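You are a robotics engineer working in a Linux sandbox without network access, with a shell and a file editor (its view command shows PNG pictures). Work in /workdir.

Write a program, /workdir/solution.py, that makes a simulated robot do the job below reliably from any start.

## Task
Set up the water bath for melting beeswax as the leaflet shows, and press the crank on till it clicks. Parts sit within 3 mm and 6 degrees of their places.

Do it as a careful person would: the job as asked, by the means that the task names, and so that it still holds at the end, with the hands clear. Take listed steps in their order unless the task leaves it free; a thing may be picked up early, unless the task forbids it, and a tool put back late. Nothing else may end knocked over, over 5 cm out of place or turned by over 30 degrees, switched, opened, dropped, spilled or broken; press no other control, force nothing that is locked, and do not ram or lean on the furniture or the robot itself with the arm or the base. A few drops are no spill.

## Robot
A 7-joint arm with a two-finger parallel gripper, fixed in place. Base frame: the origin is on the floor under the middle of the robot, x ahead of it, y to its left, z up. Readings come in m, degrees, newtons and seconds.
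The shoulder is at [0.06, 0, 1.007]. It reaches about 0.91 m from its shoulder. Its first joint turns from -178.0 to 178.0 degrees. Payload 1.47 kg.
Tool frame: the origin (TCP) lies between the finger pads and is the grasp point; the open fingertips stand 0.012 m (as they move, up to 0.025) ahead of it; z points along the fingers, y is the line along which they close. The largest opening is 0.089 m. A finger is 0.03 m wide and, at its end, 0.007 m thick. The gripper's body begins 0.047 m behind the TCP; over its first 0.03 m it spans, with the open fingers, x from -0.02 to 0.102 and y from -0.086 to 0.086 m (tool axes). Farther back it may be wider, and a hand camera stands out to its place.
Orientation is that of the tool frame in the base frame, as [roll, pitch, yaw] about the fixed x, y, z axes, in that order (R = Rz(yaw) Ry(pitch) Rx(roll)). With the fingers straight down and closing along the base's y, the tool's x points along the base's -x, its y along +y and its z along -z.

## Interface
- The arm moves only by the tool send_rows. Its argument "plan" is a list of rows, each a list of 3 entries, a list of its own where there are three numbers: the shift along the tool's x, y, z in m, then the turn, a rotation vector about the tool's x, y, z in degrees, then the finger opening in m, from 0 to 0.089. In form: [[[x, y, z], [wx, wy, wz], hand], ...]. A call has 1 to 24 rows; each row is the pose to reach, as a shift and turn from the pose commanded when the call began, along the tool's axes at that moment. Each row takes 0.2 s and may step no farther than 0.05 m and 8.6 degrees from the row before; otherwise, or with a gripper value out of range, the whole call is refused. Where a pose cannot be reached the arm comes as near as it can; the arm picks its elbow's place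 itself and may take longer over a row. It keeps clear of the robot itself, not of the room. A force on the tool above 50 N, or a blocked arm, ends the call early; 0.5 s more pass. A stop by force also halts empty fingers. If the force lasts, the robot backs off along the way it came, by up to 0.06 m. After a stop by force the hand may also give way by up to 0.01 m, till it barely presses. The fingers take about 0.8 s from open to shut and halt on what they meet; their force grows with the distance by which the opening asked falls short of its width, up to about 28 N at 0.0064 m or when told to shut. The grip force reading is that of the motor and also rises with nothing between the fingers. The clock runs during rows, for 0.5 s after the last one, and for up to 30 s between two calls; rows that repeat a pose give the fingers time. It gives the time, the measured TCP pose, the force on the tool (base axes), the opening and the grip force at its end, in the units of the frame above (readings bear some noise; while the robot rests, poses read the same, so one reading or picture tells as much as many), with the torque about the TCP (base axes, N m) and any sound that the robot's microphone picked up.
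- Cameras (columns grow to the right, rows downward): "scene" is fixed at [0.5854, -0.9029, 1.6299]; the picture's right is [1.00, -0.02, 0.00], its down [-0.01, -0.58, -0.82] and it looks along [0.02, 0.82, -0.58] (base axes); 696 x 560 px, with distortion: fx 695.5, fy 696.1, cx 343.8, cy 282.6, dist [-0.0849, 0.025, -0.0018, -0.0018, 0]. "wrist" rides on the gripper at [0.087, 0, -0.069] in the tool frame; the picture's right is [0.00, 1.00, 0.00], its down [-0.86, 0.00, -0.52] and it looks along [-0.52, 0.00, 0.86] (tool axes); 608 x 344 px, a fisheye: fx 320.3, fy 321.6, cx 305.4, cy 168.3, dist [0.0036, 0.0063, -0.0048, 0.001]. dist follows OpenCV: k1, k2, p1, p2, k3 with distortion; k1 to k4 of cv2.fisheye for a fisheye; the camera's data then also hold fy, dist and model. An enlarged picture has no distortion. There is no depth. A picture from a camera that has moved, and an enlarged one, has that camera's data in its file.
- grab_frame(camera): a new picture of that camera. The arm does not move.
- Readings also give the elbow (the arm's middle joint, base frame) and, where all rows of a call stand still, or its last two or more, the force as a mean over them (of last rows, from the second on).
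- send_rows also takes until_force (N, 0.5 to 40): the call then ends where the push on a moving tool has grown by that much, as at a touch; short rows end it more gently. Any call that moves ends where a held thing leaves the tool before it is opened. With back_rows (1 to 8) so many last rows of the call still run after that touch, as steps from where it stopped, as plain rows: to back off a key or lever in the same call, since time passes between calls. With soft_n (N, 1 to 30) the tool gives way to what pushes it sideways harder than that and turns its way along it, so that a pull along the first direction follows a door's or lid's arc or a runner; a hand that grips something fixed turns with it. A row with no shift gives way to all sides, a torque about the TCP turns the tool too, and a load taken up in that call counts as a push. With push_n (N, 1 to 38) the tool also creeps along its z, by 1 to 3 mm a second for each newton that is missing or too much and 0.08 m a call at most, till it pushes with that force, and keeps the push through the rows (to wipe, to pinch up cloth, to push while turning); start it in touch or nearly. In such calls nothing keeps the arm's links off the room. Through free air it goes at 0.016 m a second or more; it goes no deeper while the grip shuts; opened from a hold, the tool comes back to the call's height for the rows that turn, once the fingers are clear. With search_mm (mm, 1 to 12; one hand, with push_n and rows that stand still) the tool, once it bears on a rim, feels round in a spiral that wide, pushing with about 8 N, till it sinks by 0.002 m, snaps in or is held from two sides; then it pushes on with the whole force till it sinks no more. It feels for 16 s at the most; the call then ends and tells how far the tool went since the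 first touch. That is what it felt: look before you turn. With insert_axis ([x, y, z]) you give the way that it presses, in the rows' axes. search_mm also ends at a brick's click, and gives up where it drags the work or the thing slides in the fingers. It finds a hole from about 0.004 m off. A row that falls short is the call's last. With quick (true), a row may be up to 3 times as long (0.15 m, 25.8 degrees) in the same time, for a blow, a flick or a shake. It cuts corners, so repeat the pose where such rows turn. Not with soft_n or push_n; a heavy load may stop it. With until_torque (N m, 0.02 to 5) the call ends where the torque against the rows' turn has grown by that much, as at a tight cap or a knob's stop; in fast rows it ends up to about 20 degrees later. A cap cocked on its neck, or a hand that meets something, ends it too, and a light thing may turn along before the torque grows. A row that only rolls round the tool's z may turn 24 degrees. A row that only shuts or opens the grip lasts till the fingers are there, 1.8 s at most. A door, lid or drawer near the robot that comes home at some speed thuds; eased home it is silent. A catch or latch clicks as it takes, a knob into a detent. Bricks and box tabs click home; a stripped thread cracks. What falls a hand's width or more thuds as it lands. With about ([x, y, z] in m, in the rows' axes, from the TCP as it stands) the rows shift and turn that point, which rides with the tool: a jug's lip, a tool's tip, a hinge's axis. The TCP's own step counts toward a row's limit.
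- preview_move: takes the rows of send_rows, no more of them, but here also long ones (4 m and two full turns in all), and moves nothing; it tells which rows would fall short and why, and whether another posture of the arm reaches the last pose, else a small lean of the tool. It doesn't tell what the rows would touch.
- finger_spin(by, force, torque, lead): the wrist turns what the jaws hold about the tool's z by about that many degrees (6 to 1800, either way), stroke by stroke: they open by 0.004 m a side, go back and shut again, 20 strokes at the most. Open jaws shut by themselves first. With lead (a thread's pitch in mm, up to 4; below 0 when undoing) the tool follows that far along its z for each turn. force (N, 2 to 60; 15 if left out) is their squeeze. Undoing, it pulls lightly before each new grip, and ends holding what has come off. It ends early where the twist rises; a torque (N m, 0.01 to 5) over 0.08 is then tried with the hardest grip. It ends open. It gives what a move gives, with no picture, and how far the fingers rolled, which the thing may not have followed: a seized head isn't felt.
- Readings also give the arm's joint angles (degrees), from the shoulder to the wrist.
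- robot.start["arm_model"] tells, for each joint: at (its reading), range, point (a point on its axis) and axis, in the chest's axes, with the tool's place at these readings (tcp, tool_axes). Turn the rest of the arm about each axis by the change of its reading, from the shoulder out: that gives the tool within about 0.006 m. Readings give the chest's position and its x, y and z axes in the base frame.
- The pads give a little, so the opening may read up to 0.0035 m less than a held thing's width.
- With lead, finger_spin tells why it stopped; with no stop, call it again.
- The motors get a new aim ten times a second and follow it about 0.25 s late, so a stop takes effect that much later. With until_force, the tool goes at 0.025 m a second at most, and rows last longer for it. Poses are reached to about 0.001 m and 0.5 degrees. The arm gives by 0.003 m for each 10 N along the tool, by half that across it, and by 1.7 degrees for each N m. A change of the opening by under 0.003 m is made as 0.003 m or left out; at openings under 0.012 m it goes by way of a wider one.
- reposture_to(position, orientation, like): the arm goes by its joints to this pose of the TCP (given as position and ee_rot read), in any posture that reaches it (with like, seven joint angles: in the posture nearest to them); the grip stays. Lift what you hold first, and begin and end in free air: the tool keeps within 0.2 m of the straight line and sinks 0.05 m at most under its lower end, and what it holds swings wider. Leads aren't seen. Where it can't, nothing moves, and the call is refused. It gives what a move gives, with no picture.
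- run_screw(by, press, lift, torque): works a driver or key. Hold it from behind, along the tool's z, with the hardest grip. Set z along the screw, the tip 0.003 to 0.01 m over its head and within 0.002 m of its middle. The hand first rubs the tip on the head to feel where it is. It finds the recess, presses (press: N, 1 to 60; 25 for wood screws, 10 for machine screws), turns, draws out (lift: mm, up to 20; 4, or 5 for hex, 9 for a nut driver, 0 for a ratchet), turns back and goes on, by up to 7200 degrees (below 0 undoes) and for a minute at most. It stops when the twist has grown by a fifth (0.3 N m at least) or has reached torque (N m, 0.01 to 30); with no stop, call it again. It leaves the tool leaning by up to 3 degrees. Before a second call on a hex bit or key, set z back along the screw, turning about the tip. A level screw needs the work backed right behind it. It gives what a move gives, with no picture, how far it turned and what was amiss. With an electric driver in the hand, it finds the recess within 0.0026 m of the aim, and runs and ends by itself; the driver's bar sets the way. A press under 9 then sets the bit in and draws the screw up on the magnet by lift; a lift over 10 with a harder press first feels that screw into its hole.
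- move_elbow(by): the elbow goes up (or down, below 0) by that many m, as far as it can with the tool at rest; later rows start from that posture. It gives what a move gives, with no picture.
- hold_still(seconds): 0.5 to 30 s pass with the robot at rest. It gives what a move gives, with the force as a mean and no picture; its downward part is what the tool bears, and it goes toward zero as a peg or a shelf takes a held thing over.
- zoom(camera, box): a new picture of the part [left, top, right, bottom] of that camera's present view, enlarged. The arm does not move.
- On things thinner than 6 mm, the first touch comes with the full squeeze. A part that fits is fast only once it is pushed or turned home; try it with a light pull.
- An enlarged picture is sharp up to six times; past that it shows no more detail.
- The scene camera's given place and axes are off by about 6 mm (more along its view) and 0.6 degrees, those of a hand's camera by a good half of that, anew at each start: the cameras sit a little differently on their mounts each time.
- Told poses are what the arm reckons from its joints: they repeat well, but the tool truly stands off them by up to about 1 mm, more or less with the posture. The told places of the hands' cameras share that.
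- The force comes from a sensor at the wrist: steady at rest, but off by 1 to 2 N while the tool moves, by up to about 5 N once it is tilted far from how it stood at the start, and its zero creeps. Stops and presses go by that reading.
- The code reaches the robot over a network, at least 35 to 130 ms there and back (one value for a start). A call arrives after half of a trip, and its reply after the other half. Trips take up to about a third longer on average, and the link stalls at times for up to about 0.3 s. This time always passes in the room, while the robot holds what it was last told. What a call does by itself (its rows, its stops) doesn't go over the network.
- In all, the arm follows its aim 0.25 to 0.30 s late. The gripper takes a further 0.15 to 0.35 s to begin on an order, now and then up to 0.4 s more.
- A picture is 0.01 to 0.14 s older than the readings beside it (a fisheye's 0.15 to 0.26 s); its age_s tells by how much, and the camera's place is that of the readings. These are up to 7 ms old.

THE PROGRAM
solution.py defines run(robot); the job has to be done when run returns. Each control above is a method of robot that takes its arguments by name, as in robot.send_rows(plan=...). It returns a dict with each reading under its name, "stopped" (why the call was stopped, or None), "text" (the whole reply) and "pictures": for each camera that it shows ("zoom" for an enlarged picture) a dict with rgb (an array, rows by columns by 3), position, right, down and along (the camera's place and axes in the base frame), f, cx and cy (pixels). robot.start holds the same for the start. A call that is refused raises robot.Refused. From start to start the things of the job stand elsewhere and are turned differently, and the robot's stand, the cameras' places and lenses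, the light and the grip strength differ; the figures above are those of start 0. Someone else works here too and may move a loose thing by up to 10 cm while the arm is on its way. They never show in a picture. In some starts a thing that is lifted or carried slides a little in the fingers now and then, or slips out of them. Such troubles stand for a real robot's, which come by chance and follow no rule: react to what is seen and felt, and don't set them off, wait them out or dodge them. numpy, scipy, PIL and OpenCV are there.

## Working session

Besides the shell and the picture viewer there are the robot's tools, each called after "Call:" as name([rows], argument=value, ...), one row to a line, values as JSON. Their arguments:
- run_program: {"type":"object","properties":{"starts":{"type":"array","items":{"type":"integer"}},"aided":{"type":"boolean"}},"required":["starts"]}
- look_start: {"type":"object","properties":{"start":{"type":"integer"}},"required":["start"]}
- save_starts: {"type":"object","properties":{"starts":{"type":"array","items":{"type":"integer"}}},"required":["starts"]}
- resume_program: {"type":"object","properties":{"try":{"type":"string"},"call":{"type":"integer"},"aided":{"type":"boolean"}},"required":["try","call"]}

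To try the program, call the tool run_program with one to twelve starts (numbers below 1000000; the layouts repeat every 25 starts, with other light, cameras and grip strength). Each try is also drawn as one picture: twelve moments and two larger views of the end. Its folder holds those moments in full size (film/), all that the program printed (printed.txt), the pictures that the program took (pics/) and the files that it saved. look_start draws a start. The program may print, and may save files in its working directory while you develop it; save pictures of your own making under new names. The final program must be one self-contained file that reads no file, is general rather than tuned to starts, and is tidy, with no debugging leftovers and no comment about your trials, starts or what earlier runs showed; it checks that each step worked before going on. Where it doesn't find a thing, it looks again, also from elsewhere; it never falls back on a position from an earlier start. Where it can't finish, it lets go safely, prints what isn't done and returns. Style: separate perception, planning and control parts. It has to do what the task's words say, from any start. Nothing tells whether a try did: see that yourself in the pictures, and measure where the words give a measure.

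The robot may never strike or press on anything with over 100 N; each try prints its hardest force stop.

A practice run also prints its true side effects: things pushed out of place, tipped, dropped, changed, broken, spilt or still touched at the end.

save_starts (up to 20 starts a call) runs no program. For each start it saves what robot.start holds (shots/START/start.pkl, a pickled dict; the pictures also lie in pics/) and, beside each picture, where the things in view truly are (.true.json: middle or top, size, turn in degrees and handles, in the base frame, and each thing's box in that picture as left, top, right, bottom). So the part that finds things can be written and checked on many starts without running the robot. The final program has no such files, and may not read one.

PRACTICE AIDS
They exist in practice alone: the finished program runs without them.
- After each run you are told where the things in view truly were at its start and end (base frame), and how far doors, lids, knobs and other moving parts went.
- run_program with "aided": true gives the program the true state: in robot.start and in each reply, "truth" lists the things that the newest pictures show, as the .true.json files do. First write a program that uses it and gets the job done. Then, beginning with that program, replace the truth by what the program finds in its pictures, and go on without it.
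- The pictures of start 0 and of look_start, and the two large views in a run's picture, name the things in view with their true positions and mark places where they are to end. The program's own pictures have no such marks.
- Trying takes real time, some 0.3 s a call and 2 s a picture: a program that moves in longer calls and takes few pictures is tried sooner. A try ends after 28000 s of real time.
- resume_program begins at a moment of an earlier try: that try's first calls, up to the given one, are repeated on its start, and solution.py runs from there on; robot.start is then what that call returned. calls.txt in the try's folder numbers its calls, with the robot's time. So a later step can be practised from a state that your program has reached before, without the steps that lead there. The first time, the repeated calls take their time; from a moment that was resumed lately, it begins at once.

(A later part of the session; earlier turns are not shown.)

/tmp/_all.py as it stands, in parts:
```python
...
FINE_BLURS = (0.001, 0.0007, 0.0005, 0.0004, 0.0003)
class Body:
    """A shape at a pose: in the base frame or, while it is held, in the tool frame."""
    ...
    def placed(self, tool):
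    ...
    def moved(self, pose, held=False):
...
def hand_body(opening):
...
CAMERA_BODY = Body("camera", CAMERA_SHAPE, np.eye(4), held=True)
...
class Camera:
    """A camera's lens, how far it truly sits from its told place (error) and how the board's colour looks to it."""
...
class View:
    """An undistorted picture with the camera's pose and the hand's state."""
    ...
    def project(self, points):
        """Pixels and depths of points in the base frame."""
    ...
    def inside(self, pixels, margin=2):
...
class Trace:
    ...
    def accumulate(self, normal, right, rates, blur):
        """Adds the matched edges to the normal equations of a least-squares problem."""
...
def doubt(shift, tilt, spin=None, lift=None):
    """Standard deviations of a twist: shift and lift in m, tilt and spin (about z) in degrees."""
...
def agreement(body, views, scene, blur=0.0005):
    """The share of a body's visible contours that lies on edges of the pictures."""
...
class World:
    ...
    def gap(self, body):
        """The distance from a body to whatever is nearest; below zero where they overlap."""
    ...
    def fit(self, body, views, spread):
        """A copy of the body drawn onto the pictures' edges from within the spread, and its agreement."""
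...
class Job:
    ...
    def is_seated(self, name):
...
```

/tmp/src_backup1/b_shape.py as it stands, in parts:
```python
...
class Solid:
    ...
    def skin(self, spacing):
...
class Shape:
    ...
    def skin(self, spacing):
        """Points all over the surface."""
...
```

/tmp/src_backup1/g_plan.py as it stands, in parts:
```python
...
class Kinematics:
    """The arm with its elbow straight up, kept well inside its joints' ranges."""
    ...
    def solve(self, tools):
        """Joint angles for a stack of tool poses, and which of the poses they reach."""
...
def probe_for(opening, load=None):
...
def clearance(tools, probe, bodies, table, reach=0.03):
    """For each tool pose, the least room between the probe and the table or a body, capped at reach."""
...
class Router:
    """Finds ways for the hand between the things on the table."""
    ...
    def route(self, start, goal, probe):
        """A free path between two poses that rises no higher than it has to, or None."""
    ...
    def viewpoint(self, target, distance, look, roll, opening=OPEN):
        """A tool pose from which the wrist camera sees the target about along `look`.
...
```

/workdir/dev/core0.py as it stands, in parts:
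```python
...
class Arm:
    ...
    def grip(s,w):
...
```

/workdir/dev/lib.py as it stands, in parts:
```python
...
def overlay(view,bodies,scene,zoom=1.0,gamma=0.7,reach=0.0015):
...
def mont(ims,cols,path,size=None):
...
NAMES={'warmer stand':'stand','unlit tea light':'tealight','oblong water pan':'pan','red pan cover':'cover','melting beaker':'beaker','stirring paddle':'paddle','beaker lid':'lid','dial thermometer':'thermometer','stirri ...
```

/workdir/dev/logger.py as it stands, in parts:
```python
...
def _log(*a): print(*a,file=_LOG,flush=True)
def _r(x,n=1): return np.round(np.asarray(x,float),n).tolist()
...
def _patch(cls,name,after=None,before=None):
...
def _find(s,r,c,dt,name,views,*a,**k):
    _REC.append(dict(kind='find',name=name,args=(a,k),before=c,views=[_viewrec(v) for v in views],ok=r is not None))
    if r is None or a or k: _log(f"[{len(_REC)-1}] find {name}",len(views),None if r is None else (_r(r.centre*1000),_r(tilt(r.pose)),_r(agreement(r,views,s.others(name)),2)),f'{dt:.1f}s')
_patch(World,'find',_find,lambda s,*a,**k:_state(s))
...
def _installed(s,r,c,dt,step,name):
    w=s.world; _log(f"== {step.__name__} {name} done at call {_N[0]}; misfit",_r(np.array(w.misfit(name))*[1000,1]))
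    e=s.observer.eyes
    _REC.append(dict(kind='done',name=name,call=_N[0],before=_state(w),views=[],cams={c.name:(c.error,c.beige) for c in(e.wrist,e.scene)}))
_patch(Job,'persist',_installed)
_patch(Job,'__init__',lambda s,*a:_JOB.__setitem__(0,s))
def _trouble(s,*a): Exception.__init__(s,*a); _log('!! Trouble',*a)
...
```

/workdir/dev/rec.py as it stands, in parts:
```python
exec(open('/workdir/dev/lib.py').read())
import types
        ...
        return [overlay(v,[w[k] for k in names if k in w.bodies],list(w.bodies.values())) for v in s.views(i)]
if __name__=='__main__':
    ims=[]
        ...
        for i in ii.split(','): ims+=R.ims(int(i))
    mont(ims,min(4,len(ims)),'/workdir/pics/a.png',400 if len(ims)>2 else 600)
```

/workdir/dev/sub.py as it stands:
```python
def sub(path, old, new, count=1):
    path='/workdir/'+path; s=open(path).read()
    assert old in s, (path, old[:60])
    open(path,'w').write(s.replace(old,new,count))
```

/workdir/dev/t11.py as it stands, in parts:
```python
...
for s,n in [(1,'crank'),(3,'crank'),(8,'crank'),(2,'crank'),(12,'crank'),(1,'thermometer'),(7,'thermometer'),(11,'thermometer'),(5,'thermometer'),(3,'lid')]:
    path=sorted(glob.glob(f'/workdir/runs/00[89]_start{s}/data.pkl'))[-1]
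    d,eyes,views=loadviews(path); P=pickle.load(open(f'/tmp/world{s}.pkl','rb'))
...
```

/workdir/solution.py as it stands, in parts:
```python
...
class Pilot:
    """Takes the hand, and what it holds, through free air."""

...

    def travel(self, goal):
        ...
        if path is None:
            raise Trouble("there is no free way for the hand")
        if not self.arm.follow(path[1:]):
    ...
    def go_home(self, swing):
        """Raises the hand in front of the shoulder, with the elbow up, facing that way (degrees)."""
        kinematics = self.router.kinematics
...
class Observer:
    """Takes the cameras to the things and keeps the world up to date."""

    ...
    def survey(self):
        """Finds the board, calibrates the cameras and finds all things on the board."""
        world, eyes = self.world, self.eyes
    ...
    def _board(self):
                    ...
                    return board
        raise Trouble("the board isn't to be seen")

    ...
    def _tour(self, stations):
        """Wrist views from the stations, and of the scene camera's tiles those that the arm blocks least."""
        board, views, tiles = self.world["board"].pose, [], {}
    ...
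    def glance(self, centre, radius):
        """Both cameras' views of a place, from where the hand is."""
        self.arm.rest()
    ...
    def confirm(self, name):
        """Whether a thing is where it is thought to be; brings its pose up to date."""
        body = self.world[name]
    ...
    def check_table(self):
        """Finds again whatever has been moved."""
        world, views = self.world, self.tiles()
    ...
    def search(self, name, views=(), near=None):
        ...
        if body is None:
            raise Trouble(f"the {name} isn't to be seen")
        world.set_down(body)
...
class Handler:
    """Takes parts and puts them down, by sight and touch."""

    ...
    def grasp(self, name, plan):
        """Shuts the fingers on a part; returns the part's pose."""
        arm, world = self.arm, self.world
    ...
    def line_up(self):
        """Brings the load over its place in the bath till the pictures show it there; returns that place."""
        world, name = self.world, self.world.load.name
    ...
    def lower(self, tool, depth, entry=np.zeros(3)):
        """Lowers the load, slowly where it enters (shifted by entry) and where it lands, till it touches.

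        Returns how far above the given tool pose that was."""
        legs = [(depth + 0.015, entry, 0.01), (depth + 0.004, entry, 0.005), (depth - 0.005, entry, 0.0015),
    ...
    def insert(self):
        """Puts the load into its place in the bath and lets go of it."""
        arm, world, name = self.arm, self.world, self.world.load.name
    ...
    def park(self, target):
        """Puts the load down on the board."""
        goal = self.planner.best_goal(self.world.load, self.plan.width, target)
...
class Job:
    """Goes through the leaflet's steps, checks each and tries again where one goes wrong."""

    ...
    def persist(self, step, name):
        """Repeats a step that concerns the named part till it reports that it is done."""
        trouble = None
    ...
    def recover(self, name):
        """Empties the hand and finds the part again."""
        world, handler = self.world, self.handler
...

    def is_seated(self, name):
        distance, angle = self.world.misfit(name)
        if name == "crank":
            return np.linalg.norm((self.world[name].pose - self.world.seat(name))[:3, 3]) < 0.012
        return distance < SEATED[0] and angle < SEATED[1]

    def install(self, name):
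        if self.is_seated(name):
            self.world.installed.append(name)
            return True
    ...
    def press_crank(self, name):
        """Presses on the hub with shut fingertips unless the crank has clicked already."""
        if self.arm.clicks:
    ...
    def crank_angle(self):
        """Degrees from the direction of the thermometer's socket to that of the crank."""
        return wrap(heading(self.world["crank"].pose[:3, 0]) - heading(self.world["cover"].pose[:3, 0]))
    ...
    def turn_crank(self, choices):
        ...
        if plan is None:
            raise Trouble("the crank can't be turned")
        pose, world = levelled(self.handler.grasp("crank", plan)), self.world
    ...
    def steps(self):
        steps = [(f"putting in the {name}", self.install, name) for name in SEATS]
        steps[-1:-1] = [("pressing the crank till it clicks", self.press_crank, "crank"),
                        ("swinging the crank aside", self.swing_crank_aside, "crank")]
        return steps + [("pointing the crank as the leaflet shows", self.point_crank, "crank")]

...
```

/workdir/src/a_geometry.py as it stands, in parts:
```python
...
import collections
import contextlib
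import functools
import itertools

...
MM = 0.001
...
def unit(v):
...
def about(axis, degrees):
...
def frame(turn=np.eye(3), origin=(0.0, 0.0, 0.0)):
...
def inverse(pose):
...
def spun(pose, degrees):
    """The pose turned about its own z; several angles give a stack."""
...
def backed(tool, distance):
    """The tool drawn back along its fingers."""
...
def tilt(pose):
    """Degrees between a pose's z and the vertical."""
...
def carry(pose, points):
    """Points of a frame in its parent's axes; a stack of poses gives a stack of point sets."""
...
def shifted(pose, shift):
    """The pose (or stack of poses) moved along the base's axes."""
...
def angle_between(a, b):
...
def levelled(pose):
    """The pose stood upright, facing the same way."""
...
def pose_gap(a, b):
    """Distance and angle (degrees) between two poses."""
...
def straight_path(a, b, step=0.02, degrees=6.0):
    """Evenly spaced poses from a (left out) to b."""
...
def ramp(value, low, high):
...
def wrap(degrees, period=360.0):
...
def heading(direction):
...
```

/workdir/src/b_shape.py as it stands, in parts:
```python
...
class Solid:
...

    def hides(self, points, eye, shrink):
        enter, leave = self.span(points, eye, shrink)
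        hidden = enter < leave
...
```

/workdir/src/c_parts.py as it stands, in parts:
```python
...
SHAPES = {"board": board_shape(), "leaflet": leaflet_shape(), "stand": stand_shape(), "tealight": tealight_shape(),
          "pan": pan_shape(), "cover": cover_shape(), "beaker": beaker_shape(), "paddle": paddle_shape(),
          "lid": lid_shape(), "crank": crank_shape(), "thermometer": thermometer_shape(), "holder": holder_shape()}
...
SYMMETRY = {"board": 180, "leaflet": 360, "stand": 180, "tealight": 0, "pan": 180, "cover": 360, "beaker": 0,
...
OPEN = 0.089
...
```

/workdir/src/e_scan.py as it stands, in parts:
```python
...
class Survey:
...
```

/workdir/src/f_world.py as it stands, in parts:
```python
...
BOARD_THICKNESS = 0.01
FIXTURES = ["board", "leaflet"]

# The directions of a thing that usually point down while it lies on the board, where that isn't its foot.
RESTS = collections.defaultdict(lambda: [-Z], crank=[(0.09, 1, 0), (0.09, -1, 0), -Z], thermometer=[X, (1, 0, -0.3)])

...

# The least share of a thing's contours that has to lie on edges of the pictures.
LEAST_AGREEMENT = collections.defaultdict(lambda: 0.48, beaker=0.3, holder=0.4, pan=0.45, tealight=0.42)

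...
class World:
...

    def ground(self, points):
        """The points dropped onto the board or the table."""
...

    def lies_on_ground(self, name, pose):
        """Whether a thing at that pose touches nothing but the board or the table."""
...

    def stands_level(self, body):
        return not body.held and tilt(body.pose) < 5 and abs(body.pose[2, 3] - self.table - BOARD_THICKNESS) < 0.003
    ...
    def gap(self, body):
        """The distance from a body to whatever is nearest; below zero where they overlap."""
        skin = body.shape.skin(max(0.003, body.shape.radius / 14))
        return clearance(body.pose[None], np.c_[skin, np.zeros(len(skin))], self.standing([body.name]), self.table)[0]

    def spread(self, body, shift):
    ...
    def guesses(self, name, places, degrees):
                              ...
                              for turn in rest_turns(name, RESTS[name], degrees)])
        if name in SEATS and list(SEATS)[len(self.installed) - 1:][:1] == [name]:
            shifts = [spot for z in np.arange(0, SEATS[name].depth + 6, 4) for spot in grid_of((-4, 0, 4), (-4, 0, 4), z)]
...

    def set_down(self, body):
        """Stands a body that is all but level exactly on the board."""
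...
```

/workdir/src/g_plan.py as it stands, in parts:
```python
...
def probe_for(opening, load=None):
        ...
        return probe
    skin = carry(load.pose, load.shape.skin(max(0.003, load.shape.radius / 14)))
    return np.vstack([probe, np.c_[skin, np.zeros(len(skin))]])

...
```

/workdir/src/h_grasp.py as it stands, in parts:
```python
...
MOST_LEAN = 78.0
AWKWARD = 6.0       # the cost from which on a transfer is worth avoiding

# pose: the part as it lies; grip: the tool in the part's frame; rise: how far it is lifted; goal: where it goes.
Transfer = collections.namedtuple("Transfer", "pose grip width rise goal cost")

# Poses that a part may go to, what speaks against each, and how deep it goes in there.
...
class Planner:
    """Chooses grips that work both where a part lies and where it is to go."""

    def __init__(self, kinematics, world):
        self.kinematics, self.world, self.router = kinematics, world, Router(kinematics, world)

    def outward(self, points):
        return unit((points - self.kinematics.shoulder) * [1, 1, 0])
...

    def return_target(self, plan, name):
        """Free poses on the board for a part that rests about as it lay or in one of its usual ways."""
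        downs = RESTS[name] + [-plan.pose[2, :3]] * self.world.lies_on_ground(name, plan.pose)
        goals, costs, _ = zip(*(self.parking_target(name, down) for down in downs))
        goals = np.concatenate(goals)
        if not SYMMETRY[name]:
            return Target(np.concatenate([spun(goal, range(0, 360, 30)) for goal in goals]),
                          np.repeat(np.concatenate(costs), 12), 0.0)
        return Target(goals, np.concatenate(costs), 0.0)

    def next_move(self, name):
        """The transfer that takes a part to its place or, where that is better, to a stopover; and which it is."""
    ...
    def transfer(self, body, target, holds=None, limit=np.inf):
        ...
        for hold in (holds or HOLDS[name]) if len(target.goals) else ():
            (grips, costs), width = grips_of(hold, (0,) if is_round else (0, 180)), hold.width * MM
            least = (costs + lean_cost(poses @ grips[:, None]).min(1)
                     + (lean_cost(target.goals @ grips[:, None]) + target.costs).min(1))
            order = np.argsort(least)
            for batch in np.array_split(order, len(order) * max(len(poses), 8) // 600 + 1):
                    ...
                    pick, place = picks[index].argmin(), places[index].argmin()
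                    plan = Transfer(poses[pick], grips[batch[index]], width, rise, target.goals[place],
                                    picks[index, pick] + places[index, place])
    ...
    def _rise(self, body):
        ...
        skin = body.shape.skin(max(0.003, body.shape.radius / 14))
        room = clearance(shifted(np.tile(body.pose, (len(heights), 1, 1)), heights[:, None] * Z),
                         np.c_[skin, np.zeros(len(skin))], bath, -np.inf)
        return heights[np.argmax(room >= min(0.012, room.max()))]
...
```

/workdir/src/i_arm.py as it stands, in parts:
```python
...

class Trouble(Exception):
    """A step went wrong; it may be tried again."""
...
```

```bash
cd /workdir && python3 - <<'P'
exec(open('dev/sub.py').read())
w='src/f_world.py'; h='src/h_grasp.py'
s=open(w).read()
a=s.index('    def lies_on_ground'); b=s.index('    def stands_level')
open(w,'w').write(s[:a]+s[b:])
sub(w,'''if name in SEATS and list(SEATS)[len(self.installed) - 1:][:1] == [name]:''','''if name in SEATS and SEATS[name].parent in set(self.installed) & set(self.bodies):''')
sub(w,'''        skin = body.shape.skin(max(0.003, body.shape.radius / 14))
        return clearance(body.pose[None], np.c_[skin, np.zeros(len(skin))], self.standing([body.name]), self.table)[0]''','''        return clearance(body.pose[None], body.shape.probe, self.standing([body.name]), self.table)[0]''')
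sub('src/b_shape.py','''    def hides(self, points, eye, shrink):
        hidden = np.zeros(len(points), bool)''','''    @functools.cached_property
    def probe(self):
        """Points all over the surface, each with the extra room that it should keep: none."""
        return np.pad(self.skin(max(0.003, self.radius / 14)), ((0, 0), (0, 1)))

    def hides(self, points, eye, shrink):
        hidden = np.zeros(len(points), bool)''')
sub('src/g_plan.py','''    skin = carry(load.pose, load.shape.skin(max(0.003, load.shape.radius / 14)))
    return np.vstack([probe, np.c_[skin, np.zeros(len(skin))]])''','''    return np.vstack([probe, np.c_[carry(load.pose, load.shape.probe[:, :3]), load.shape.probe[:, 3]]])''')
sub(h,'''        skin = body.shape.skin(max(0.003, body.shape.radius / 14))
        room = clearance(shifted(np.tile(body.pose, (len(heights), 1, 1)), heights[:, None] * Z),
                         np.c_[skin, np.zeros(len(skin))], bath, -np.inf)''','''        room = clearance(shifted(np.tile(body.pose, (len(heights), 1, 1)), heights[:, None] * Z),
                         body.shape.probe, bath, -np.inf)''')
s=open(h).read()
a=s.index('    def return_target'); b=s.index('    def next_move')
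s=s[:a]+'''    def return_target(self, plan, name):
        """Free poses on the board for a part that rests in one of its usual ways or, failing that, as it lay."""
        targets = [self.parking_target(name, down) for down in RESTS[name] + [-plan.pose[2, :3]]]
        goals = np.concatenate([target.goals for target in targets])
        costs = np.concatenate([target.costs + 3 * (target is targets[-1]) for target in targets])
        if not SYMMETRY[name]:
            return Target(np.concatenate([spun(goal, range(0, 360, 30)) for goal in goals]), np.repeat(costs, 12), 0.0)
        return Target(goals, costs, 0.0)

'''+s[b:]
open(h,'w').write(s)
sub(h,'''# pose: the part as it lies; grip: the tool in the part's frame; rise: how far it is lifted; goal: where it goes.
Transfer = collections.namedtuple("Transfer", "pose grip width rise goal cost")
''','''class Transfer(collections.namedtuple("Transfer", "pose hold grip rise goal cost")):
    """pose: the part as it lies; grip: the tool in the part's frame; rise: how far it is lifted; goal: where it goes."""

    @property
    def width(self):
        return self.hold.width * MM

''')
sub(h,"AWKWARD = 6.0       # the cost from which on a transfer is worth avoiding\n\n","AWKWARD = 6.0       # the cost from which on a transfer is worth avoiding\n\n\n")
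sub(h,"Transfer(poses[pick], grips[batch[index]], width, rise, target.goals[place],","Transfer(poses[pick], hold, grips[batch[index]], rise, target.goals[place],")
sub(h,'''        self.kinematics, self.world, self.router = kinematics, world, Router(kinematics, world)
''','''        self.kinematics, self.world, self.router = kinematics, world, Router(kinematics, world)
        self.failed = []
''')
sub(h,'''            (grips, costs), width = grips_of(hold, (0,) if is_round else (0, 180)), hold.width * MM
''','''            (grips, costs), width = grips_of(hold, (0,) if is_round else (0, 180)), hold.width * MM
            for plan in self.failed:
                costs = costs + (plan.hold is hold) * ramp((grips[:, :3, :3] * plan.grip[:3, :3]).sum((1, 2)), 2.9, 3.0)
''')
sub(h,'''    """Chooses grips that work both where a part lies and where it is to go."""''','''    """Chooses grips that work both where a part lies and where it is to go; shuns those of plans that failed."""''')
P
cat > src/j_observe.py <<'P'
class Pilot:
    """Takes the hand, and what it holds, through free air."""

    def __init__(self, arm, router, world):
        self.arm, self.router, self.world = arm, router, world

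    @property
    def probe(self):
        load = self.world.load
        return probe_for(self.arm.width if load else self.arm.opening, load)

    def travel(self, goal):
        self.square_up()
        path = self.router.route(self.arm.tool, goal, self.probe)
        if path is None:
            self.rise(HIGH_UP)
            path = self.router.route(self.arm.tool, goal, self.probe)
        if path is None:
            raise Trouble("there is no free way for the hand")
        if not self.arm.follow(path[1:]):
            raise Trouble(f"the arm stopped on its way ({self.arm.reading['stopped'] or 'out of reach'})")
        if self.arm.elbow_swing > 15:
            self.arm.raise_elbow()

    def square_up(self):
        """Brings the arm back to the posture that the plans assume."""
        if self.arm.elbow_swing > 15:
            self.arm.raise_elbow()
        if self.arm.elbow_swing > 60:
            self.rise(HIGH_UP)
            self.go_home(heading(self.arm.tool[:3, 3] - self.router.kinematics.shoulder))

    def rise(self, height):
        """Lifts the hand till all of it is that high over the table, as far as reach and room allow."""
        tool, router, probe = self.arm.tool, self.router, self.probe
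        lift = self.world.table + height - carry(tool, probe[:, :3])[:, 2].min()
        best = []
        for pull in (0.0, 0.5, 1.0) if lift > 0.005 else ():
            inward = unit((router.kinematics.shoulder - tool[:3, 3]) * [1, 1, 0])
            path = straight_path(tool, shifted(tool, lift * (Z + pull * inward)), 0.01)
            free = router.room(path, probe) > min(router.room(tool[None], probe)[0], 0.01) - 0.001
            best = max(best, path[np.logical_and.accumulate(free & router.kinematics.solve(path)[1])], key=len)
        if len(best):
            self.arm.follow(best, 0.025)

    def go_home(self, swing):
        """Raises the hand in front of the shoulder, with the elbow up, facing that way (degrees)."""
        kinematics = self.router.kinematics
        home = frame(about(Z, swing) @ about(Y, 180) @ about(Z, 180),
                     kinematics.shoulder * [1, 1, 0] + about(Z, swing) @ (0.42, 0, TABLE_HEIGHT + 0.36))
        self.arm.reposture(home, kinematics.solve(home[None])[0][0])


class Observer:
    """Takes the cameras to the things and keeps the world up to date."""

    # Where the wrist camera surveys the board: x and y on it, the slant of the look and the roll of the hand.
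    STATIONS = [(0.26, -0.1, (0.3, 0.1), -40), (0.25, 0.07, (-0.1, 0.3), 20), (0.0, 0.06, (0.25, 0.25), 70),
                (0.0, -0.11, (-0.3, 0.0), 0), (-0.23, -0.1, (0.1, -0.1), -70), (-0.23, 0.07, (-0.25, 0.25), -10)]
    OTHER_STATIONS = [(x, y, (-across, along), -roll) for x, y, (across, along), roll in STATIONS]
    LARGE, SMALL = ["stand", "cover", "tealight", "lid"], ["pan", "paddle", "crank", "holder", "beaker", "thermometer"]

    def __init__(self, arm, eyes, pilot, world):
        self.arm, self.eyes, self.pilot, self.world = arm, eyes, pilot, world

    def survey(self):
        """Finds the board, calibrates the cameras and finds all things on the board."""
        world, eyes = self.world, self.eyes
        world.add(self._board())
        world.level_board(TABLE_HEIGHT + BOARD_THICKNESS)
        self.pilot.go_home(heading(world["board"].centre - self.pilot.router.kinematics.shoulder))
        views = self._tour(self.STATIONS)
        views.append(eyes.look(eyes.wrist, self.arm.tool[:3, 3], 0.06))
        world.calibrate(eyes, views)
        self._collect(self.LARGE, views)
        world.refine(eyes, views, self.LARGE, (0.0015,) + FINE_BLURS)
        if "stand" in world.bodies:
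            world.level_board(world["stand"].pose[2, 3])
        self._collect(self.SMALL, views)
        if not world.bodies.keys() >= {*self.LARGE, *self.SMALL}:
            self._collect(self.LARGE + self.SMALL, views + self._tour(self.OTHER_STATIONS), thorough=True)
        for body in world.standing():
            world.set_down(body)

    def _board(self):
        for swing in (None, 0, 50, -50):
            if swing is not None:
                self.pilot.go_home(swing)
                self.arm.rest()
            for camera in (self.eyes.scene, self.eyes.wrist):
                board = find_board(self.eyes.look(camera))
                if board is not None:
                    return board
        raise Trouble("the board isn't to be seen")

    def _collect(self, names, views, thorough=False):
        for name in names:
            body = None if name in self.world.bodies else self.world.find(name, views, thorough=thorough)
            if body is not None:
                self.world.add(body)

    def _tour(self, stations):
        """Wrist views from the stations, and of the scene camera's tiles those that the arm blocks least."""
        board, views, tiles = self.world["board"].pose, [], {}
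        for x, y, slant, roll in stations:
            views += self._look_from(carry(board, (x, y, 0.02)), 0.19, 0.34, board[:3, :3] @ (*slant, -1), roll)
            for index, centre in enumerate(self._tile_centres()):
                blocked = self.eyes.share_blocked(centre, 0.16)
                if index not in tiles or blocked < tiles[index][0] - 0.05:
                    tiles[index] = blocked, self.eyes.look(self.eyes.scene, centre, 0.23)
        return views + [view for _, view in tiles.values() if view is not None]

    def _look_from(self, target, radius, distance, look, roll):
        """The wrist camera's view of the target about along `look`, as a list that is empty if it can't get there."""
        self.pilot.rise(OVER_LOOSE_THINGS)
        with self.world.fenced():
            tool = self.pilot.router.viewpoint(target, distance, look, roll)
            if tool is None:
                return []
            self.arm.opening = OPEN
            self.pilot.travel(tool)
        self.arm.rest()
        return list(filter(None, [self.eyes.look(self.eyes.wrist, target, radius)]))

    def _look_from_sides(self, target, radius, azimuths):
        outward, views = unit((target - self.pilot.router.kinematics.shoulder) * [1, 1, 0]), []
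        for azimuth in azimuths:
            views += self._look_from(target, radius, 0.3, 0.45 * about(Z, azimuth) @ outward - Z, -0.5 * azimuth)
            views += filter(None, [self.eyes.look(self.eyes.scene, target, max(radius, 0.11))])
        return views

    def _tile_centres(self):
        return carry(self.world["board"].pose, [(x, -0.01, 0.03) for x in (-0.24, 0.0, 0.24)])

    def tiles(self):
        return list(filter(None, [self.eyes.look(self.eyes.scene, centre, 0.23) for centre in self._tile_centres()]))

    def glance(self, centre, radius):
        """Both cameras' views of a place, from where the hand is."""
        self.arm.rest()
        return list(filter(None, [self.eyes.look(self.eyes.wrist, centre, radius),
                                  self.eyes.look(self.eyes.scene, centre, max(radius, 0.11))]))

    def confirm(self, name):
        """Whether a thing is where it is thought to be; brings its pose up to date."""
        body = self.world[name]
        centre = carry(body.placed(self.arm.tool), body.shape.centre)
        return self.world.track(name, self.glance(centre, body.shape.radius + 0.025))

    def check_table(self):
        """Finds again whatever has been moved."""
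        world, views = self.world, self.tiles()
        if world.seems_moved(world.landmark, views):
            self.search_bath()
        for body in world.standing([*FIXTURES, *world.installed]):
            if world.seems_moved(body.name, views):
                self.search(body.name)

    def search(self, name):
        """Looks for a thing: round its last place, from more and more sides, and then all over the board."""
        world = self.world
        old, body = world.bodies.pop(name, None), None
        self.arm.rest(1.5)
        if old is not None:
            views = self._look_from_sides(old.centre, 0.16, (-70, 70))
            body = world.find(name, views, old.centre, 0.15, thorough=True)
        for stations in (self.STATIONS, self.OTHER_STATIONS):
            body = body or world.find(name, self._tour(stations), thorough=True)
        if body is None:
            raise Trouble(f"the {name} isn't to be seen")
        world.set_down(body)
        world.add(body)

    def search_bath(self):
        """Finds the stand again, with all that is in it; a hand that is full stays where it is."""
        world, near = self.world, self.world["stand"].centre
        views = self.glance(near, 0.22) if world.load else self._look_from_sides(near, 0.22, (-70, 70))
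        if not (world.track(world.landmark, views) or world.find_bath(views)):
            raise Trouble("the stand isn't to be seen")

    def inspect_bath(self):
        """The parts of the bath that a look from two sides shows off their places."""
        world = self.world
        views = self._look_from_sides(world[world.landmark].centre + 0.03 * Z, 0.12, (-70, 70))
        shown = [name for name in world.installed[1:] if name not in ("tealight", "beaker", "paddle")]
        return [name for name in shown if not (world.track(name, views) and world.is_seated(name))]
P
cat > src/k_job.py <<'P'
# ======================================================================
# Control: the job
# ======================================================================

TOUCH = 3.5         # newtons
HARD_PRESS = 40.0   # newtons
ATTEMPTS = 12


class Handler:
    """Takes parts and puts them down, by sight and touch."""

    def __init__(self, arm, pilot, observer, planner, world):
        self.arm, self.pilot, self.observer, self.planner, self.world = arm, pilot, observer, planner, world
        self.plan = None

    def grasp(self, name, plan):
        """Shuts the fingers on a part; returns the part's pose."""
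        arm, world = self.arm, self.world
        arm.opening, before = opening_round(plan.width), world[name].pose
        self.pilot.travel(backed(plan.pose @ plan.grip, APPROACH))
        if not self.observer.confirm(name):
            raise Trouble(f"the {name} isn't where it was")
        world.set_down(world[name])
        self.plan = plan = plan._replace(pose=world[name].pose @ inverse(before) @ plan.pose)
        if not self.planner.can_take(name, plan, 0.0):
            raise Trouble(f"the {name} lies otherwise than it seemed")
        tool = plan.pose @ plan.grip
        arm.follow([backed(tool, 0.035)], 0.015)
        if arm.follow([backed(tool, 0.012)], 0.005, until_force=TOUCH):
            arm.follow([tool], 0.003, until_force=TOUCH)
        if pose_gap(arm.tool, tool)[0] < 0.003:
            arm.set_opening(0.0)
        if not (arm.opening == 0 and self.grips()):
            arm.set_opening(opening_round(plan.width))
            self.draw_back()
            self.planner.failed.append(plan)
            raise Trouble(f"the fingers didn't get hold of the {name}")
        return plan.pose

    def take(self, name, plan):
        pose = self.grasp(name, plan)
        self.world.add(self.world[name].moved(inverse(self.arm.tool) @ pose, held=True))
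        self.arm.follow([shifted(self.arm.aim, plan.rise * Z)], 0.01)
        if not self.holds():
            raise Trouble(f"the {name} isn't in the hand")

    def grips(self):
        return max(self.plan.width - 0.0045, self.plan.width / 2) < self.arm.width < self.plan.width + 0.003

    def holds(self):
        return self.grips() and self.observer.confirm(self.world.load.name)

    def hover(self, goal, depth):
        """Carries the load to where it waits over a goal that lies so deep; returns views of both."""
        load = self.world.load
        self.pilot.travel(shifted(goal @ inverse(load.pose), (depth + LIFT) * Z))
        centre = carry(shifted(goal, (depth + 0.5 * LIFT) * Z), load.shape.centre * [1, 1, 0.5])
        views = self.observer.glance(centre, max(load.shape.radius, 0.05) + 0.035)
        if not (self.grips() and self.world.track(load.name, views)):
            raise Trouble(f"the {load.name} isn't in the hand")
        return views

    def line_up(self):
        """Brings the load over its place in the bath till the pictures show it there; returns that place."""
        world, name, goal = self.world, self.world.load.name, None
        guides = [other for other in world.installed if other in (world.landmark, SEATS[name].parent, "paddle")]
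        for _ in range(5):
            target = self.planner.seat_target(name)
            goal = self.planner.best_goal(world.load, self.plan.width, target) if goal is None else goal
            if goal is None:
                break
            views = self.hover(goal, target.depth)
            if world.track(world.landmark, views):
                world.match_load(guides, views)
            else:
                self.observer.search_bath()
            goal = world.nearest_goal(name, goal)
            distance, angle = pose_gap(shifted(goal, (target.depth + LIFT) * Z), self.arm.tool @ world.load.pose)
            if not self.planner.can_leave(name, goal @ inverse(world.load.pose), self.plan.width, target.depth, 0.0):
                goal = None
            elif distance < 0.003 and angle < 2.5:
                return goal
        raise Trouble(f"the {name} can't be put in with this grip")

    def lower(self, tool, depth, entry=np.zeros(3)):
        """Lowers the load, slowly where it enters (shifted by entry) and where it lands, till it touches.

        Returns how far above the given tool pose that was."""
        legs = [(depth + 0.015, entry, 0.01), (depth + 0.004, entry, 0.005), (depth - 0.005, entry, 0.0015),
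                (0.003, 0.0, 0.004), (-0.004, 0.0, 0.001)]
        for height, shift, step in legs:
            if height < 0 or 0.003 <= height < self.arm.aim[2, 3] - tool[2, 3] - 0.002:
                if not self.arm.follow([shifted(tool, shift + height * Z)], step, until_force=TOUCH):
                    break
        return self.arm.tool[2, 3] - tool[2, 3]

    def insert(self):
        """Puts the load into its place in the bath and lets go of it."""
        arm, world, name = self.arm, self.world, self.world.load.name
        depth = SEATS[name].depth * MM
        for _ in range(3):
            goal = self.line_up()
            shaft = carry(world["paddle"].pose, 0.11 * Z) if name == "lid" else goal[:3, 3]
            height = self.lower(goal @ inverse(world.load.pose), depth, (shaft - goal[:3, 3]) * [1, 1, 0])
            if not self.grips():
                raise Trouble(f"the {name} isn't in the hand")
            if name == "crank" and height < depth - 0.004:
                self.press()
                return self.release()
            if height < 0.0028:
                return self.release()
            arm.follow([shifted(arm.aim, (depth + LIFT - height) * Z)], 0.008)
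        self.planner.failed.append(self.plan)
        raise Trouble(f"the {name} doesn't go in")

    def press(self):
        """From a touch, presses straight down harder and harder till there is a click, and eases off again."""
        arm = self.arm
        start, touch, unloaded, clicks = arm.aim, arm.tool, arm.force[2], arm.clicks
        for _ in range(12):
            spare, drift = HARD_PRESS - arm.force[2] + unloaded, (arm.tool - touch)[:3, 3]
            if arm.clicks > clicks or spare < 1 or drift[2] < -0.012:
                break
            if not arm.follow([shifted(arm.aim, -drift * [1, 1, 0] - 0.004 * Z)], 0.002, until_force=min(spare, 40.0)):
                break
        arm.follow([shifted(start, (arm.tool - touch)[2, 3] * Z)], 0.006)

    def park(self, target):
        """Puts the load down on the board."""
        goal = self.planner.best_goal(self.world.load, self.plan.width, target)
        if goal is None:
            raise Trouble(f"there is no place to put the {self.world.load.name} down")
        self.hover(goal, 0.0)
        self.lower(goal @ inverse(self.world.load.pose), 0.0)
        self.release()

    def put_back(self):
        """Lets down whatever the fingers hold, by touch alone, where they took it."""
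        tool = self.plan.pose @ self.plan.grip
        self.pilot.travel(shifted(tool, (self.plan.rise + LIFT) * Z))
        self.arm.follow([shifted(tool, -0.01 * Z)], 0.003, until_force=TOUCH)
        self.release()

    def unload(self):
        """Empties the hand after something went wrong."""
        load = self.world.load
        if self.arm.width < 0.0015:
            self.world.add(load.moved(self.arm.tool @ load.pose))
            self.observer.search(load.name)
            return
        with contextlib.suppress(Trouble):
            if self.holds():
                self.park(self.planner.return_target(self.plan, load.name))
        if self.world.load is not None:
            self.put_back()

    def release(self):
        load = self.world.load
        self.world.add(load.moved(self.arm.tool @ load.pose))
        self.let_go(load.name)

    def let_go(self, name):
        self.arm.set_opening(opening_to_release(self.plan.width))
        self.draw_back()
        if not self.observer.confirm(name):
            raise Trouble(f"the {name} didn't stay where it was put")

    def draw_back(self):
        self.arm.follow([backed(self.arm.aim, APPROACH)], 0.01)


class Job:
    """Goes through the leaflet's steps, checks each and tries again where one goes wrong."""

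    def __init__(self, robot):
        kinematics = Kinematics(robot.start)
        self.arm, self.world = Arm(robot), World()
        self.planner = Planner(kinematics, self.world)
        self.pilot = Pilot(self.arm, self.planner.router, self.world)
        self.observer = Observer(self.arm, Eyes(self.arm, kinematics), self.pilot, self.world)
        self.handler = Handler(self.arm, self.pilot, self.observer, self.planner, self.world)

    def persist(self, step, name):
        """Repeats a step that concerns the named part till it reports that it is done."""
        trouble = None
        for _ in range(ATTEMPTS):
            try:
                if trouble or name not in self.world.bodies:
                    self.recover(name)
                    trouble = None
                if step(name):
                    return
            except Trouble as error:
                trouble = error
        raise trouble or Trouble(f"the {name} doesn't come right")

    def recover(self, name):
        """Empties the hand and finds the part again."""
        if self.world.load is not None:
            self.handler.unload()
        elif name not in self.world.bodies or not self.observer.confirm(name):
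            self.observer.search(name)

    def install(self, name):
        if self.world.is_seated(name):
            self.world.installed.append(name)
            return True
        self.observer.check_table()
        plan, direct = self.planner.next_move(name)
        if plan is None:
            raise Trouble(f"there is no way to grip the {name}")
        self.handler.take(name, plan)
        if direct:
            self.handler.insert()
        else:
            self.handler.park(Target(plan.goal[None], 0.0, 0.0))
        return False

    def press_crank(self, name):
        """Presses on the hub with shut fingertips unless the crank has clicked already."""
        if self.arm.clicks:
            return True
        tool = self.planner.crank_press()
        if tool is None:
            raise Trouble("the crank's hub can't be reached")
        self.arm.opening = 0.0
        self.pilot.travel(shifted(tool, LIFT * Z))
        self.handler.lower(tool, 0.0)
        self.handler.press()
        self.arm.follow([shifted(tool, LIFT * Z)], 0.01)
        self.observer.confirm(name)
        return False

    def crank_angle(self):
        """Degrees from the direction of the thermometer's socket to that of the crank."""
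        return wrap(heading(self.world["crank"].pose[:3, 0]) - heading(self.world["cover"].pose[:3, 0]))

    def swing_crank_aside(self, name):
        angle = self.crank_angle()
        if abs(angle) > 60:
            return True
        sides = sorted((80, -80), key=lambda side: abs(side - angle))
        self.turn_crank(name, [side - angle for side in sides])
        return False

    def point_crank(self, name):
        angle = self.crank_angle()
        if abs(angle) < 3:
            return True
        self.turn_crank(name, [-angle])
        return False

    def turn_crank(self, name, choices):
        """Turns the crank by its hub, by the first of the angles that the arm can manage."""
        plan = next(filter(None, map(self.planner.crank_turn, choices)), None)
        if plan is None:
            raise Trouble("the crank can't be turned")
        pose, world = levelled(self.handler.grasp(name, plan)), self.world
        start, degrees = self.arm.tool, wrap(heading(plan.goal[:3, 0]) - heading(pose[:3, 0]))
        self.arm.follow(spun(pose, np.linspace(0, degrees, 25)[1:]) @ inverse(pose) @ self.arm.aim, 0.01, 5.0)
        turned = heading(self.arm.tool[:3, 1]) - heading(start[:3, 1])
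        for body in (world[name], world["paddle"]):
            body.pose = spun(body.pose, turned)
        self.handler.let_go(name)

    def steps(self):
        steps = [(f"putting in the {name}", self.install, name) for name in SEATS]
        steps[-1:-1] = [("pressing the crank till it clicks", self.press_crank, "crank"),
                        ("swinging the crank aside", self.swing_crank_aside, "crank")]
        return [("finding the stand", lambda name: True, "stand"), *steps,
                ("pointing the crank as the leaflet shows", self.point_crank, "crank")]

    def withdraw(self):
        """Leaves the hand empty and clear of everything."""
        with contextlib.suppress(Trouble):
            if self.world.load is not None:
                self.handler.unload()
        with contextlib.suppress(Trouble):
            self.pilot.rise(HIGH_UP)

    def run(self):
        todo = self.steps()
        try:
            self.observer.survey()
            while todo:
                self.persist(*todo[0][1:])
                todo.pop(0)
            for name in self.observer.inspect_bath():
                print(f"Not done: the {name} isn't seen at its place.")
        except Trouble as trouble:
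            print(f"Stopped, as {trouble}. Not done: {'; '.join(step[0] for step in todo) or 'the last look'}.")
        self.withdraw()


def run(robot):
    Job(robot).run()
P
python3 - <<'P'
exec(open('/workdir/dev/sub.py').read())
w='src/f_world.py'
sub(w,'''    def ground(self, points):''','''    def is_seated(self, name):
        """Whether a part sits at its place; the crank may stand a little high, and turned any way."""
        if name == "crank":
            offset = (self[name].pose - self.seat(name))[:3, 3]
            return np.linalg.norm(offset[:2]) < 0.004 and abs(offset[2]) < 0.009 and tilt(self[name].pose) < 10
        distance, angle = self.misfit(name)
        return distance < SEATED[0] and angle < SEATED[1]

    def ground(self, points):''')
sub(w,'''FIXTURES = ["board", "leaflet"]
''','''FIXTURES = ["board", "leaflet"]
SEATED = (0.0028, 5.0)  # how far (m, degrees) a part may be off its place
''')
sub(w,'''    def set_down(self, body):''','''    def find_bath(self, views):
        """Searches the views for the stand near its last place and moves the bath there; returns whether it is found."""
        rest = copy.copy(self)
        rest.bodies = {name: body for name, body in self.bodies.items() if name not in self.installed}
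        stand, old = rest.find("stand", views, self["stand"].centre, 0.13), self["stand"].pose
        if stand is None:
            return False
        self.set_down(stand)
        for name in self.installed:
            self[name].pose = alike("stand", stand.pose, old) @ inverse(old) @ self[name].pose
        return self.track(self.landmark, views)

    def set_down(self, body):''')
sub('src/a_geometry.py','import contextlib\n','import contextlib\nimport copy\n')
sub('src/i_arm.py','''class Trouble(Exception):''','''OVER_LOOSE_THINGS, HIGH_UP = 0.15, 0.28     # heights over the table


class Trouble(Exception):''')
l='dev/logger.py'
sub(l,'''    w=s.world; _log(f"== {step.__name__}''','''    if name=='stand': return
    w=s.world; _log(f"== {step.__name__}''')
sub(l,"if r is None or a or k:","if r is None or a or k.get('thorough'):")
sub(l,"def _run_dummy","",0) if False else None
sub(l,"_patch(Job,'persist',_installed)","_patch(Job,'persist',_installed)\n_patch(Observer,'inspect_bath',lambda s,r,c,dt:_log('inspect',r,{n:_r(np.array(s.world.misfit(n))*[1000,1]) for n in SEATS}))")
P
cat > dev/t7.py <<'P'
exec(open('/workdir/dev/lib.py').read())
import json,types
def truth(s):
    t={}
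    for f in glob.glob(f'/workdir/shots/{s%25}/pics/*.true.json')+glob.glob(f'/workdir/shots/{s%25+25}/pics/*.true.json'):
        t.update({NAMES.get(x['name']):x for x in json.load(open(f))['things']})
    return t
def loadviews(path):
    d=pickle.load(open(path,'rb')); st=d['start']
    eyes=types.SimpleNamespace(wrist=Camera('wrist',st['pictures']['wrist'],doubt(0.004,0.4),doubt(0.0003,0.03)),scene=Camera('scene',st['pictures']['scene'],doubt(0.008,0.7),doubt(0.001,0.01)))
    views=[]
    for e in d['views']:
        v=View.__new__(View); v.__dict__.update(e); v.camera=getattr(eyes,e['camera']); v._levels={}; v._oriented=None; v.hand=[hand_body(v.opening)]+[CAMERA_BODY]*(e['camera']!='wrist'); views.append(v)
    return d,eyes,views
def do(s,path,show=False):
    d,eyes,views=loadviews(path); tr=truth(s)
    w=World(); w.add(Body('board',SHAPES['board'],levelled(d['board'])))
    views=views[1:]
    t0=time.time(); w.calibrate(eyes,views); t1=time.time()
    out=[]
    for n in Observer.LARGE+Observer.SMALL:
        b=w.find(n,views)
        if b is None:
            t2=time.time(); b=w.find(n,views,thorough=True); out.append(f'{n[:5]}:THOROUGH {time.time()-t2:.0f}s')
        if b is None: out.append(f'{n[:5]}:MISSING'); continue
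        w.add(b)
        if n=='lid':
            w.refine(eyes,views,Observer.LARGE,(0.0015,)+FINE_BLURS); w.level_board(w['stand'].pose[2,3])
    for n,b in w.bodies.items():
        if n in tr and n not in('leaflet','board'): out.append(f"{n[:3]}:{np.linalg.norm(b.centre-tr[n]['centre'])*1000:.1f}/{abs(angle_between(b.pose[:3,2],Z)-tr[n]['tilt']):.0f}/{agreement(b,views,w.others(n)):.2f}")
    print(s,'%.0f+%.0fs'%(t1-t0,time.time()-t1),' '.join(out),flush=True)
    if show: mont([overlay(v,w.standing(),w.standing()) for v in views],4,'/workdir/pics/a.png',500)
    return w,eyes,views
if __name__=='__main__':
    ss=[int(a) for a in sys.argv[1:]]
    for s in ss: do(s,sorted(glob.glob(f'/workdir/runs/0[01][089]_start{s}/data.pkl'))[-1],len(ss)==1)
P
sed -i 's/0\[01\]\[089\]/00[89]/' dev/t7.py; (python3 dev/t7.py 0 1 2 3 4 5 6 > /tmp/a.txt 2>&1 &  python3 dev/t7.py 7 8 9 10 11 12 > /tmp/b.txt 2>&1; wait); cat /tmp/a.txt /tmp/b.txt
```

```text
0 1+40s sta:0.8/0/0.68 cov:0.9/0/0.76 tea:1.0/1/0.62 lid:0.8/1/0.85 pan:0.9/0/0.61 pad:0.3/0/0.82 cra:0.6/0/0.70 bea:0.9/0/0.45 the:0.2/0/0.67
1 1+36s sta:0.8/0/0.69 cov:1.4/0/0.80 tea:1.1/1/0.64 lid:1.2/1/0.90 pan:1.6/1/0.61 pad:1.5/0/0.74 cra:0.8/1/0.76 bea:1.4/1/0.45 the:1.7/0/0.71
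2 1+64s therm:THOROUGH 28s therm:MISSING sta:1.2/0/0.72 cov:1.3/0/0.82 tea:1.5/2/0.64 lid:1.0/0/0.87 pan:1.2/0/0.70 pad:0.9/0/0.86 cra:1.1/0/0.78 bea:0.3/1/0.46
3 2+35s sta:0.9/0/0.71 cov:1.6/0/0.77 tea:1.3/3/0.68 lid:0.8/0/0.92 pan:1.0/0/0.71 pad:0.8/0/0.84 cra:1.1/1/0.68 bea:1.0/1/0.46 the:1.1/0/0.69
4 1+41s sta:1.1/0/0.73 cov:1.5/0/0.79 tea:1.1/4/0.62 lid:0.3/0/0.92 pan:0.9/1/0.75 pad:0.7/0/0.87 cra:1.6/1/0.78 hol:1.4/0/0.78 bea:0.5/0/0.49 the:2.0/0/0.62
5 2+42s sta:1.1/0/0.60 cov:1.7/0/0.64 tea:1.7/2/0.56 lid:1.1/1/0.74 pan:1.5/1/0.67 pad:1.1/1/0.68 cra:0.9/0/0.61 hol:0.4/0/0.64 bea:2.3/179/0.37 the:5.7/2/0.54
6 1+29s sta:1.4/0/0.66 cov:1.6/0/0.70 tea:1.9/1/0.63 lid:0.7/2/0.82 pan:1.9/1/0.67 pad:1.4/0/0.78 cra:2.0/1/0.71 bea:1.9/0/0.43 the:1.7/0/0.62
7 2+38s sta:0.7/0/0.71 cov:0.3/0/0.74 tea:0.7/2/0.61 lid:0.7/1/0.91 pan:0.9/0/0.65 pad:0.9/0/0.79 cra:1.3/0/0.79 hol:1.1/0/0.79 bea:1.3/0/0.45 the:1.5/0/0.74
8 1+38s sta:0.6/0/0.70 cov:0.9/0/0.78 tea:0.5/0/0.62 lid:0.4/0/0.89 pan:1.3/0/0.70 pad:0.4/0/0.80 cra:0.6/0/0.77 hol:0.8/0/0.78 bea:0.8/0/0.43 the:0.8/0/0.70
9 2+35s sta:0.5/0/0.74 cov:1.1/0/0.77 tea:1.0/1/0.69 lid:0.4/1/0.90 pan:1.8/1/0.60 pad:0.9/0/0.87 cra:1.2/1/0.80 hol:1.2/0/0.75 bea:1.2/0/0.49 the:1.5/0/0.72
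10 1+68s therm:THOROUGH 29s therm:MISSING sta:0.5/0/0.70 cov:1.5/0/0.75 tea:1.1/1/0.62 lid:0.9/0/0.89 pan:1.5/0/0.61 pad:0.6/0/0.73 cra:1.4/0/0.71 bea:0.6/0/0.38
11 2+39s sta:0.8/0/0.71 cov:1.6/0/0.73 tea:1.6/2/0.63 lid:1.4/1/0.90 pan:0.4/1/0.60 pad:0.7/0/0.85 cra:1.1/0/0.71 hol:0.9/0/0.72 bea:0.4/0/0.44 the:1.6/1/0.60
12 1+38s sta:0.7/0/0.72 cov:1.4/0/0.79 tea:0.8/2/0.66 lid:0.9/1/0.90 pan:1.5/1/0.73 pad:0.8/0/0.86 cra:0.9/0/0.77 bea:1.3/0/0.45 the:0.7/0/0.66
```

```bash
cd /workdir && ls src && cat > /tmp/q.py <<'P'
exec(open('/workdir/dev/t7.py').read().split("if __name__")[0])
for s in range(13):
    tr=truth(s); print(s,{n:(tr[n]['centre'],tr[n]['tilt']) for n in('thermometer','holder') if n in tr})
P
python3 /tmp/q.py; git -C /workdir log --oneline 2>/dev/null | head -3; grep -n -A8 '^RESTS' runs/011_start2/solution.py; grep -n 'therm' runs/011_start2/log.txt | head -3
```

```text
a_geometry.py
b_shape.py
c_parts.py
d_fit.py
e_scan.py
f_world.py
g_plan.py
h_grasp.py
i_arm.py
j_observe.py
k_job.py
0 {'thermometer': ([0.683, -0.05, 0.768], 90)}
1 {'thermometer': ([0.857, -0.128, 0.756], 64)}
2 {'thermometer': ([0.484, -0.716, 0.768], 90)}
3 {'thermometer': ([0.681, -0.157, 0.768], 90)}
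4 {'thermometer': ([0.542, -0.696, 0.768], 90), 'holder': ([0.406, -0.67, 0.778], 0)}
5 {'thermometer': ([0.478, -0.598, 0.761], 74), 'holder': ([0.356, -0.57, 0.778], 0)}
6 {'thermometer': ([0.833, -0.102, 0.768], 90)}
7 {'thermometer': ([0.34, -0.579, 0.772], 90), 'holder': ([0.356, -0.57, 0.778], 0)}
8 {'thermometer': ([0.489, -0.576, 0.768], 90), 'holder': ([0.456, -0.67, 0.778], 0)}
9 {'thermometer': ([0.683, -0.017, 0.768], 90), 'holder': ([0.747, -0.038, 0.778], 0)}
10 {'thermometer': ([0.808, -0.107, 0.768], 90)}
11 {'thermometer': ([0.723, 0.311, 0.758], 90), 'holder': ([0.67, 0.356, 0.778], 0)}
12 {'thermometer': ([0.845, 0.002, 0.768], 90)}
1071:RESTS = {"stand": [[-Z]], "pan": [[-Z], [Y, X]], "holder": [[-Z]], "cover": [[-Z], [(0.08, 0, 1)]],
1072-         "tealight": [[-Z], [Z, X]], "lid": [[-Z], [(0.36, 0, -0.93), Z]], "beaker": [[-Z], [X]],
1073-         "paddle": [[-Z], [(1, 1, 0), (1, 1, 0.3)]],
1074-         "crank": [[(0.09, 1, 0), (0.09, -1, 0), -Z], [(-0.2, 0, 1), (0.09, 1, 0.4), (0.09, -1, 0.4),
1075-                                                       (0.09, 1, -0.4), (0.09, -1, -0.4)]],
1076-         "thermometer": [[X, (1, 0, -0.3)], [(1, 0, -0.5), (1, 0, 0.3), Z]]}
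1077-
1078-# The least share of a thing's contours that has to lie on edges of the pictures.
1079-LEAST_AGREEMENT = collections.defaultdict(lambda: 0.48, beaker=0.3, holder=0.4, pan=0.45, tealight=0.42)
58:[18] seems moved thermometer
59:[19] find thermometer 3 None 1.0s
70:[20] find thermometer 7 None 2.7s
```

```bash
cd /workdir && sed -n 56,110p runs/011_start2/log.txt | grep -v '^   \|^  #' | cut -c1-170 | head; grep therm runs/011_start2/log.txt | cut -c1-150; cat > /tmp/q.py <<'P'
exec(open('/workdir/dev/t7.py').read().split("if __name__")[0])
import os
def prep(s):
    d,eyes,views=loadviews(sorted(glob.glob(f'/workdir/runs/00[89]_start{s}/data.pkl'))[-1]); views=views[1:]
    w=World(); w.add(Body('board',SHAPES['board'],levelled(d['board']))); w.calibrate(eyes,views)
    for n in Observer.LARGE+Observer.SMALL[:-1]:
        w.add(w.find(n,views))
        if n=='lid': w.refine(eyes,views,Observer.LARGE,(0.0015,)+FINE_BLURS); w.level_board(w['stand'].pose[2,3])
    return w,views
ims=[]
for s in (2,10):
    w,views=prep(s); tr=truth(s)['thermometer']; c=np.array(tr['centre'])
    shape=SHAPES['thermometer']; surveys=[Survey(v,w.others('thermometer')) for v in views]
    poses=next(w.guesses('thermometer',w.places(0.0068),12.3))
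    for pose,rating in scan(shape,poses,surveys,0.0068,doubt(0.0034,7,6,0.003)):
        b,share=w.fit(Body('thermometer',shape,pose),views,doubt(0.0015,3.5,1.8))
        print(s,(b.centre-c)*1000,tilt(b.pose),rating,share,w.gap(b),[round(agreement(b,[v],w.others('thermometer')),2) for v in views])
    for v in views:
        p,dep=v.project(c[None]); p=p[0].astype(int)
        if v.inside(p,20) and len(ims)<(4 if s==2 else 8):
            r=int(0.06*v.focus/dep[0]); im=cv2.getRectSubPix(overlay(v,[b],w.standing()),(2*r,2*r),tuple(map(float,p))); ims.append(cv2.resize(im,(300,300)))
mont(ims,4,'/workdir/pics/a.png')
P
python3 /tmp/q.py
```

```text
[16] track tealight True d[-0.0, 0.1, -0.4] r[0.1, -0.5, 0.0] agree [0.89, 0.77] vs truth [0.1, 0.2, 0.9] tilt 0.3/0 0.1s
== install tealight done at call 54; misfit [0.9, 0.3]
[18] seems moved thermometer
[19] find thermometer 3 None 1.0s
[20] find thermometer 7 None 2.7s
[21] find thermometer 16 None 15.6s
!! Trouble the thermometer isn't to be seen
[22] track pan True d[-0.6, -0.1, -0.5] r[0.0, -0.1, 0.1] agree [0.81, 0.0] vs truth [0.3, 0.8, -0.0] tilt 0.1/0 0.1s
[23] plan pan direct=True lean 8/8 w3 cost 0.1 grip [1.4, -46.5, 51.9] 0.7s
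[24] track pan True d[0.0, 0.0, 0.2] r[0.0, -0.0, 0.0] agree [0.78, 0.04] vs truth [0.3, 0.8, 0.2] tilt 0.1/0 0.2s
[18] seems moved thermometer
[19] find thermometer 3 None 1.0s
[20] find thermometer 7 None 2.7s
[21] find thermometer 16 None 15.6s
!! Trouble the thermometer isn't to be seen
2 [202.8598 534.7697 -16.0208] 89.85876921386736 0.5257041536378425 0.34259256640022645 -0.006306682894556936 [0.0, 0.0, np.float64(0.33), np.float64(0.29), 0.0, np.float64(0.18), 0.0, 0.0, np.float64(0.6), 0.0, np.float64(0.39), np.float64(0.32)]
2 [202.5577 533.9388 -10.9636] 85.7549697153846 0.5143338977749348 0.5179438725167592 -0.0049361240169115694 [0.0, 0.0, np.float64(0.48), np.float64(0.45), 0.0, np.float64(0.59), 0.0, 0.0, np.float64(0.5), 0.0, np.float64(0.48), np.float64(0.48)]
2 [202.3226 534.1172 -10.9427] 86.21766304287274 0.5123856710231579 0.5180587300851369 -0.004938865830571237 [0.0, 0.0, np.float64(0.48), np.float64(0.45), 0.0, np.float64(0.59), 0.0, 0.0, np.float64(0.51), 0.0, np.float64(0.49), np.float64(0.48)]
10 [100.7911 344.9597 -10.4231] 108.01073028127165 0.4940774315825587 0.5931649384710096 -0.016259595405919872 [0.0, 0.0, 0.0, np.float64(0.7), np.float64(0.44), np.float64(0.46), 0.0, 0.0, 0.0, np.float64(0.57), 0.0, np.float64(0.68)]
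10 [-0.0222 -1.2825 -1.4089] 89.65873335774513 0.45796442935369674 0.7096254709920526 -0.0011035102893769324 [np.float64(0.72), np.float64(0.16), 0.0, 0.0, 0.0, 0.0, 0.0, 0.0, 0.0, np.float64(0.68), 0.0, 0.0]
10 [-56.4842 443.2293   1.501 ] 98.30310119671643 0.4278033619170432 0.4100879682834155 -0.0030555339773569584 [0.0, 0.0, np.float64(0.44), np.float64(0.45), np.float64(0.03), np.float64(0.51), np.float64(0.02), 0.0, 0.0, np.float64(0.44), np.float64(0.11), np.float64(0.46)]
```

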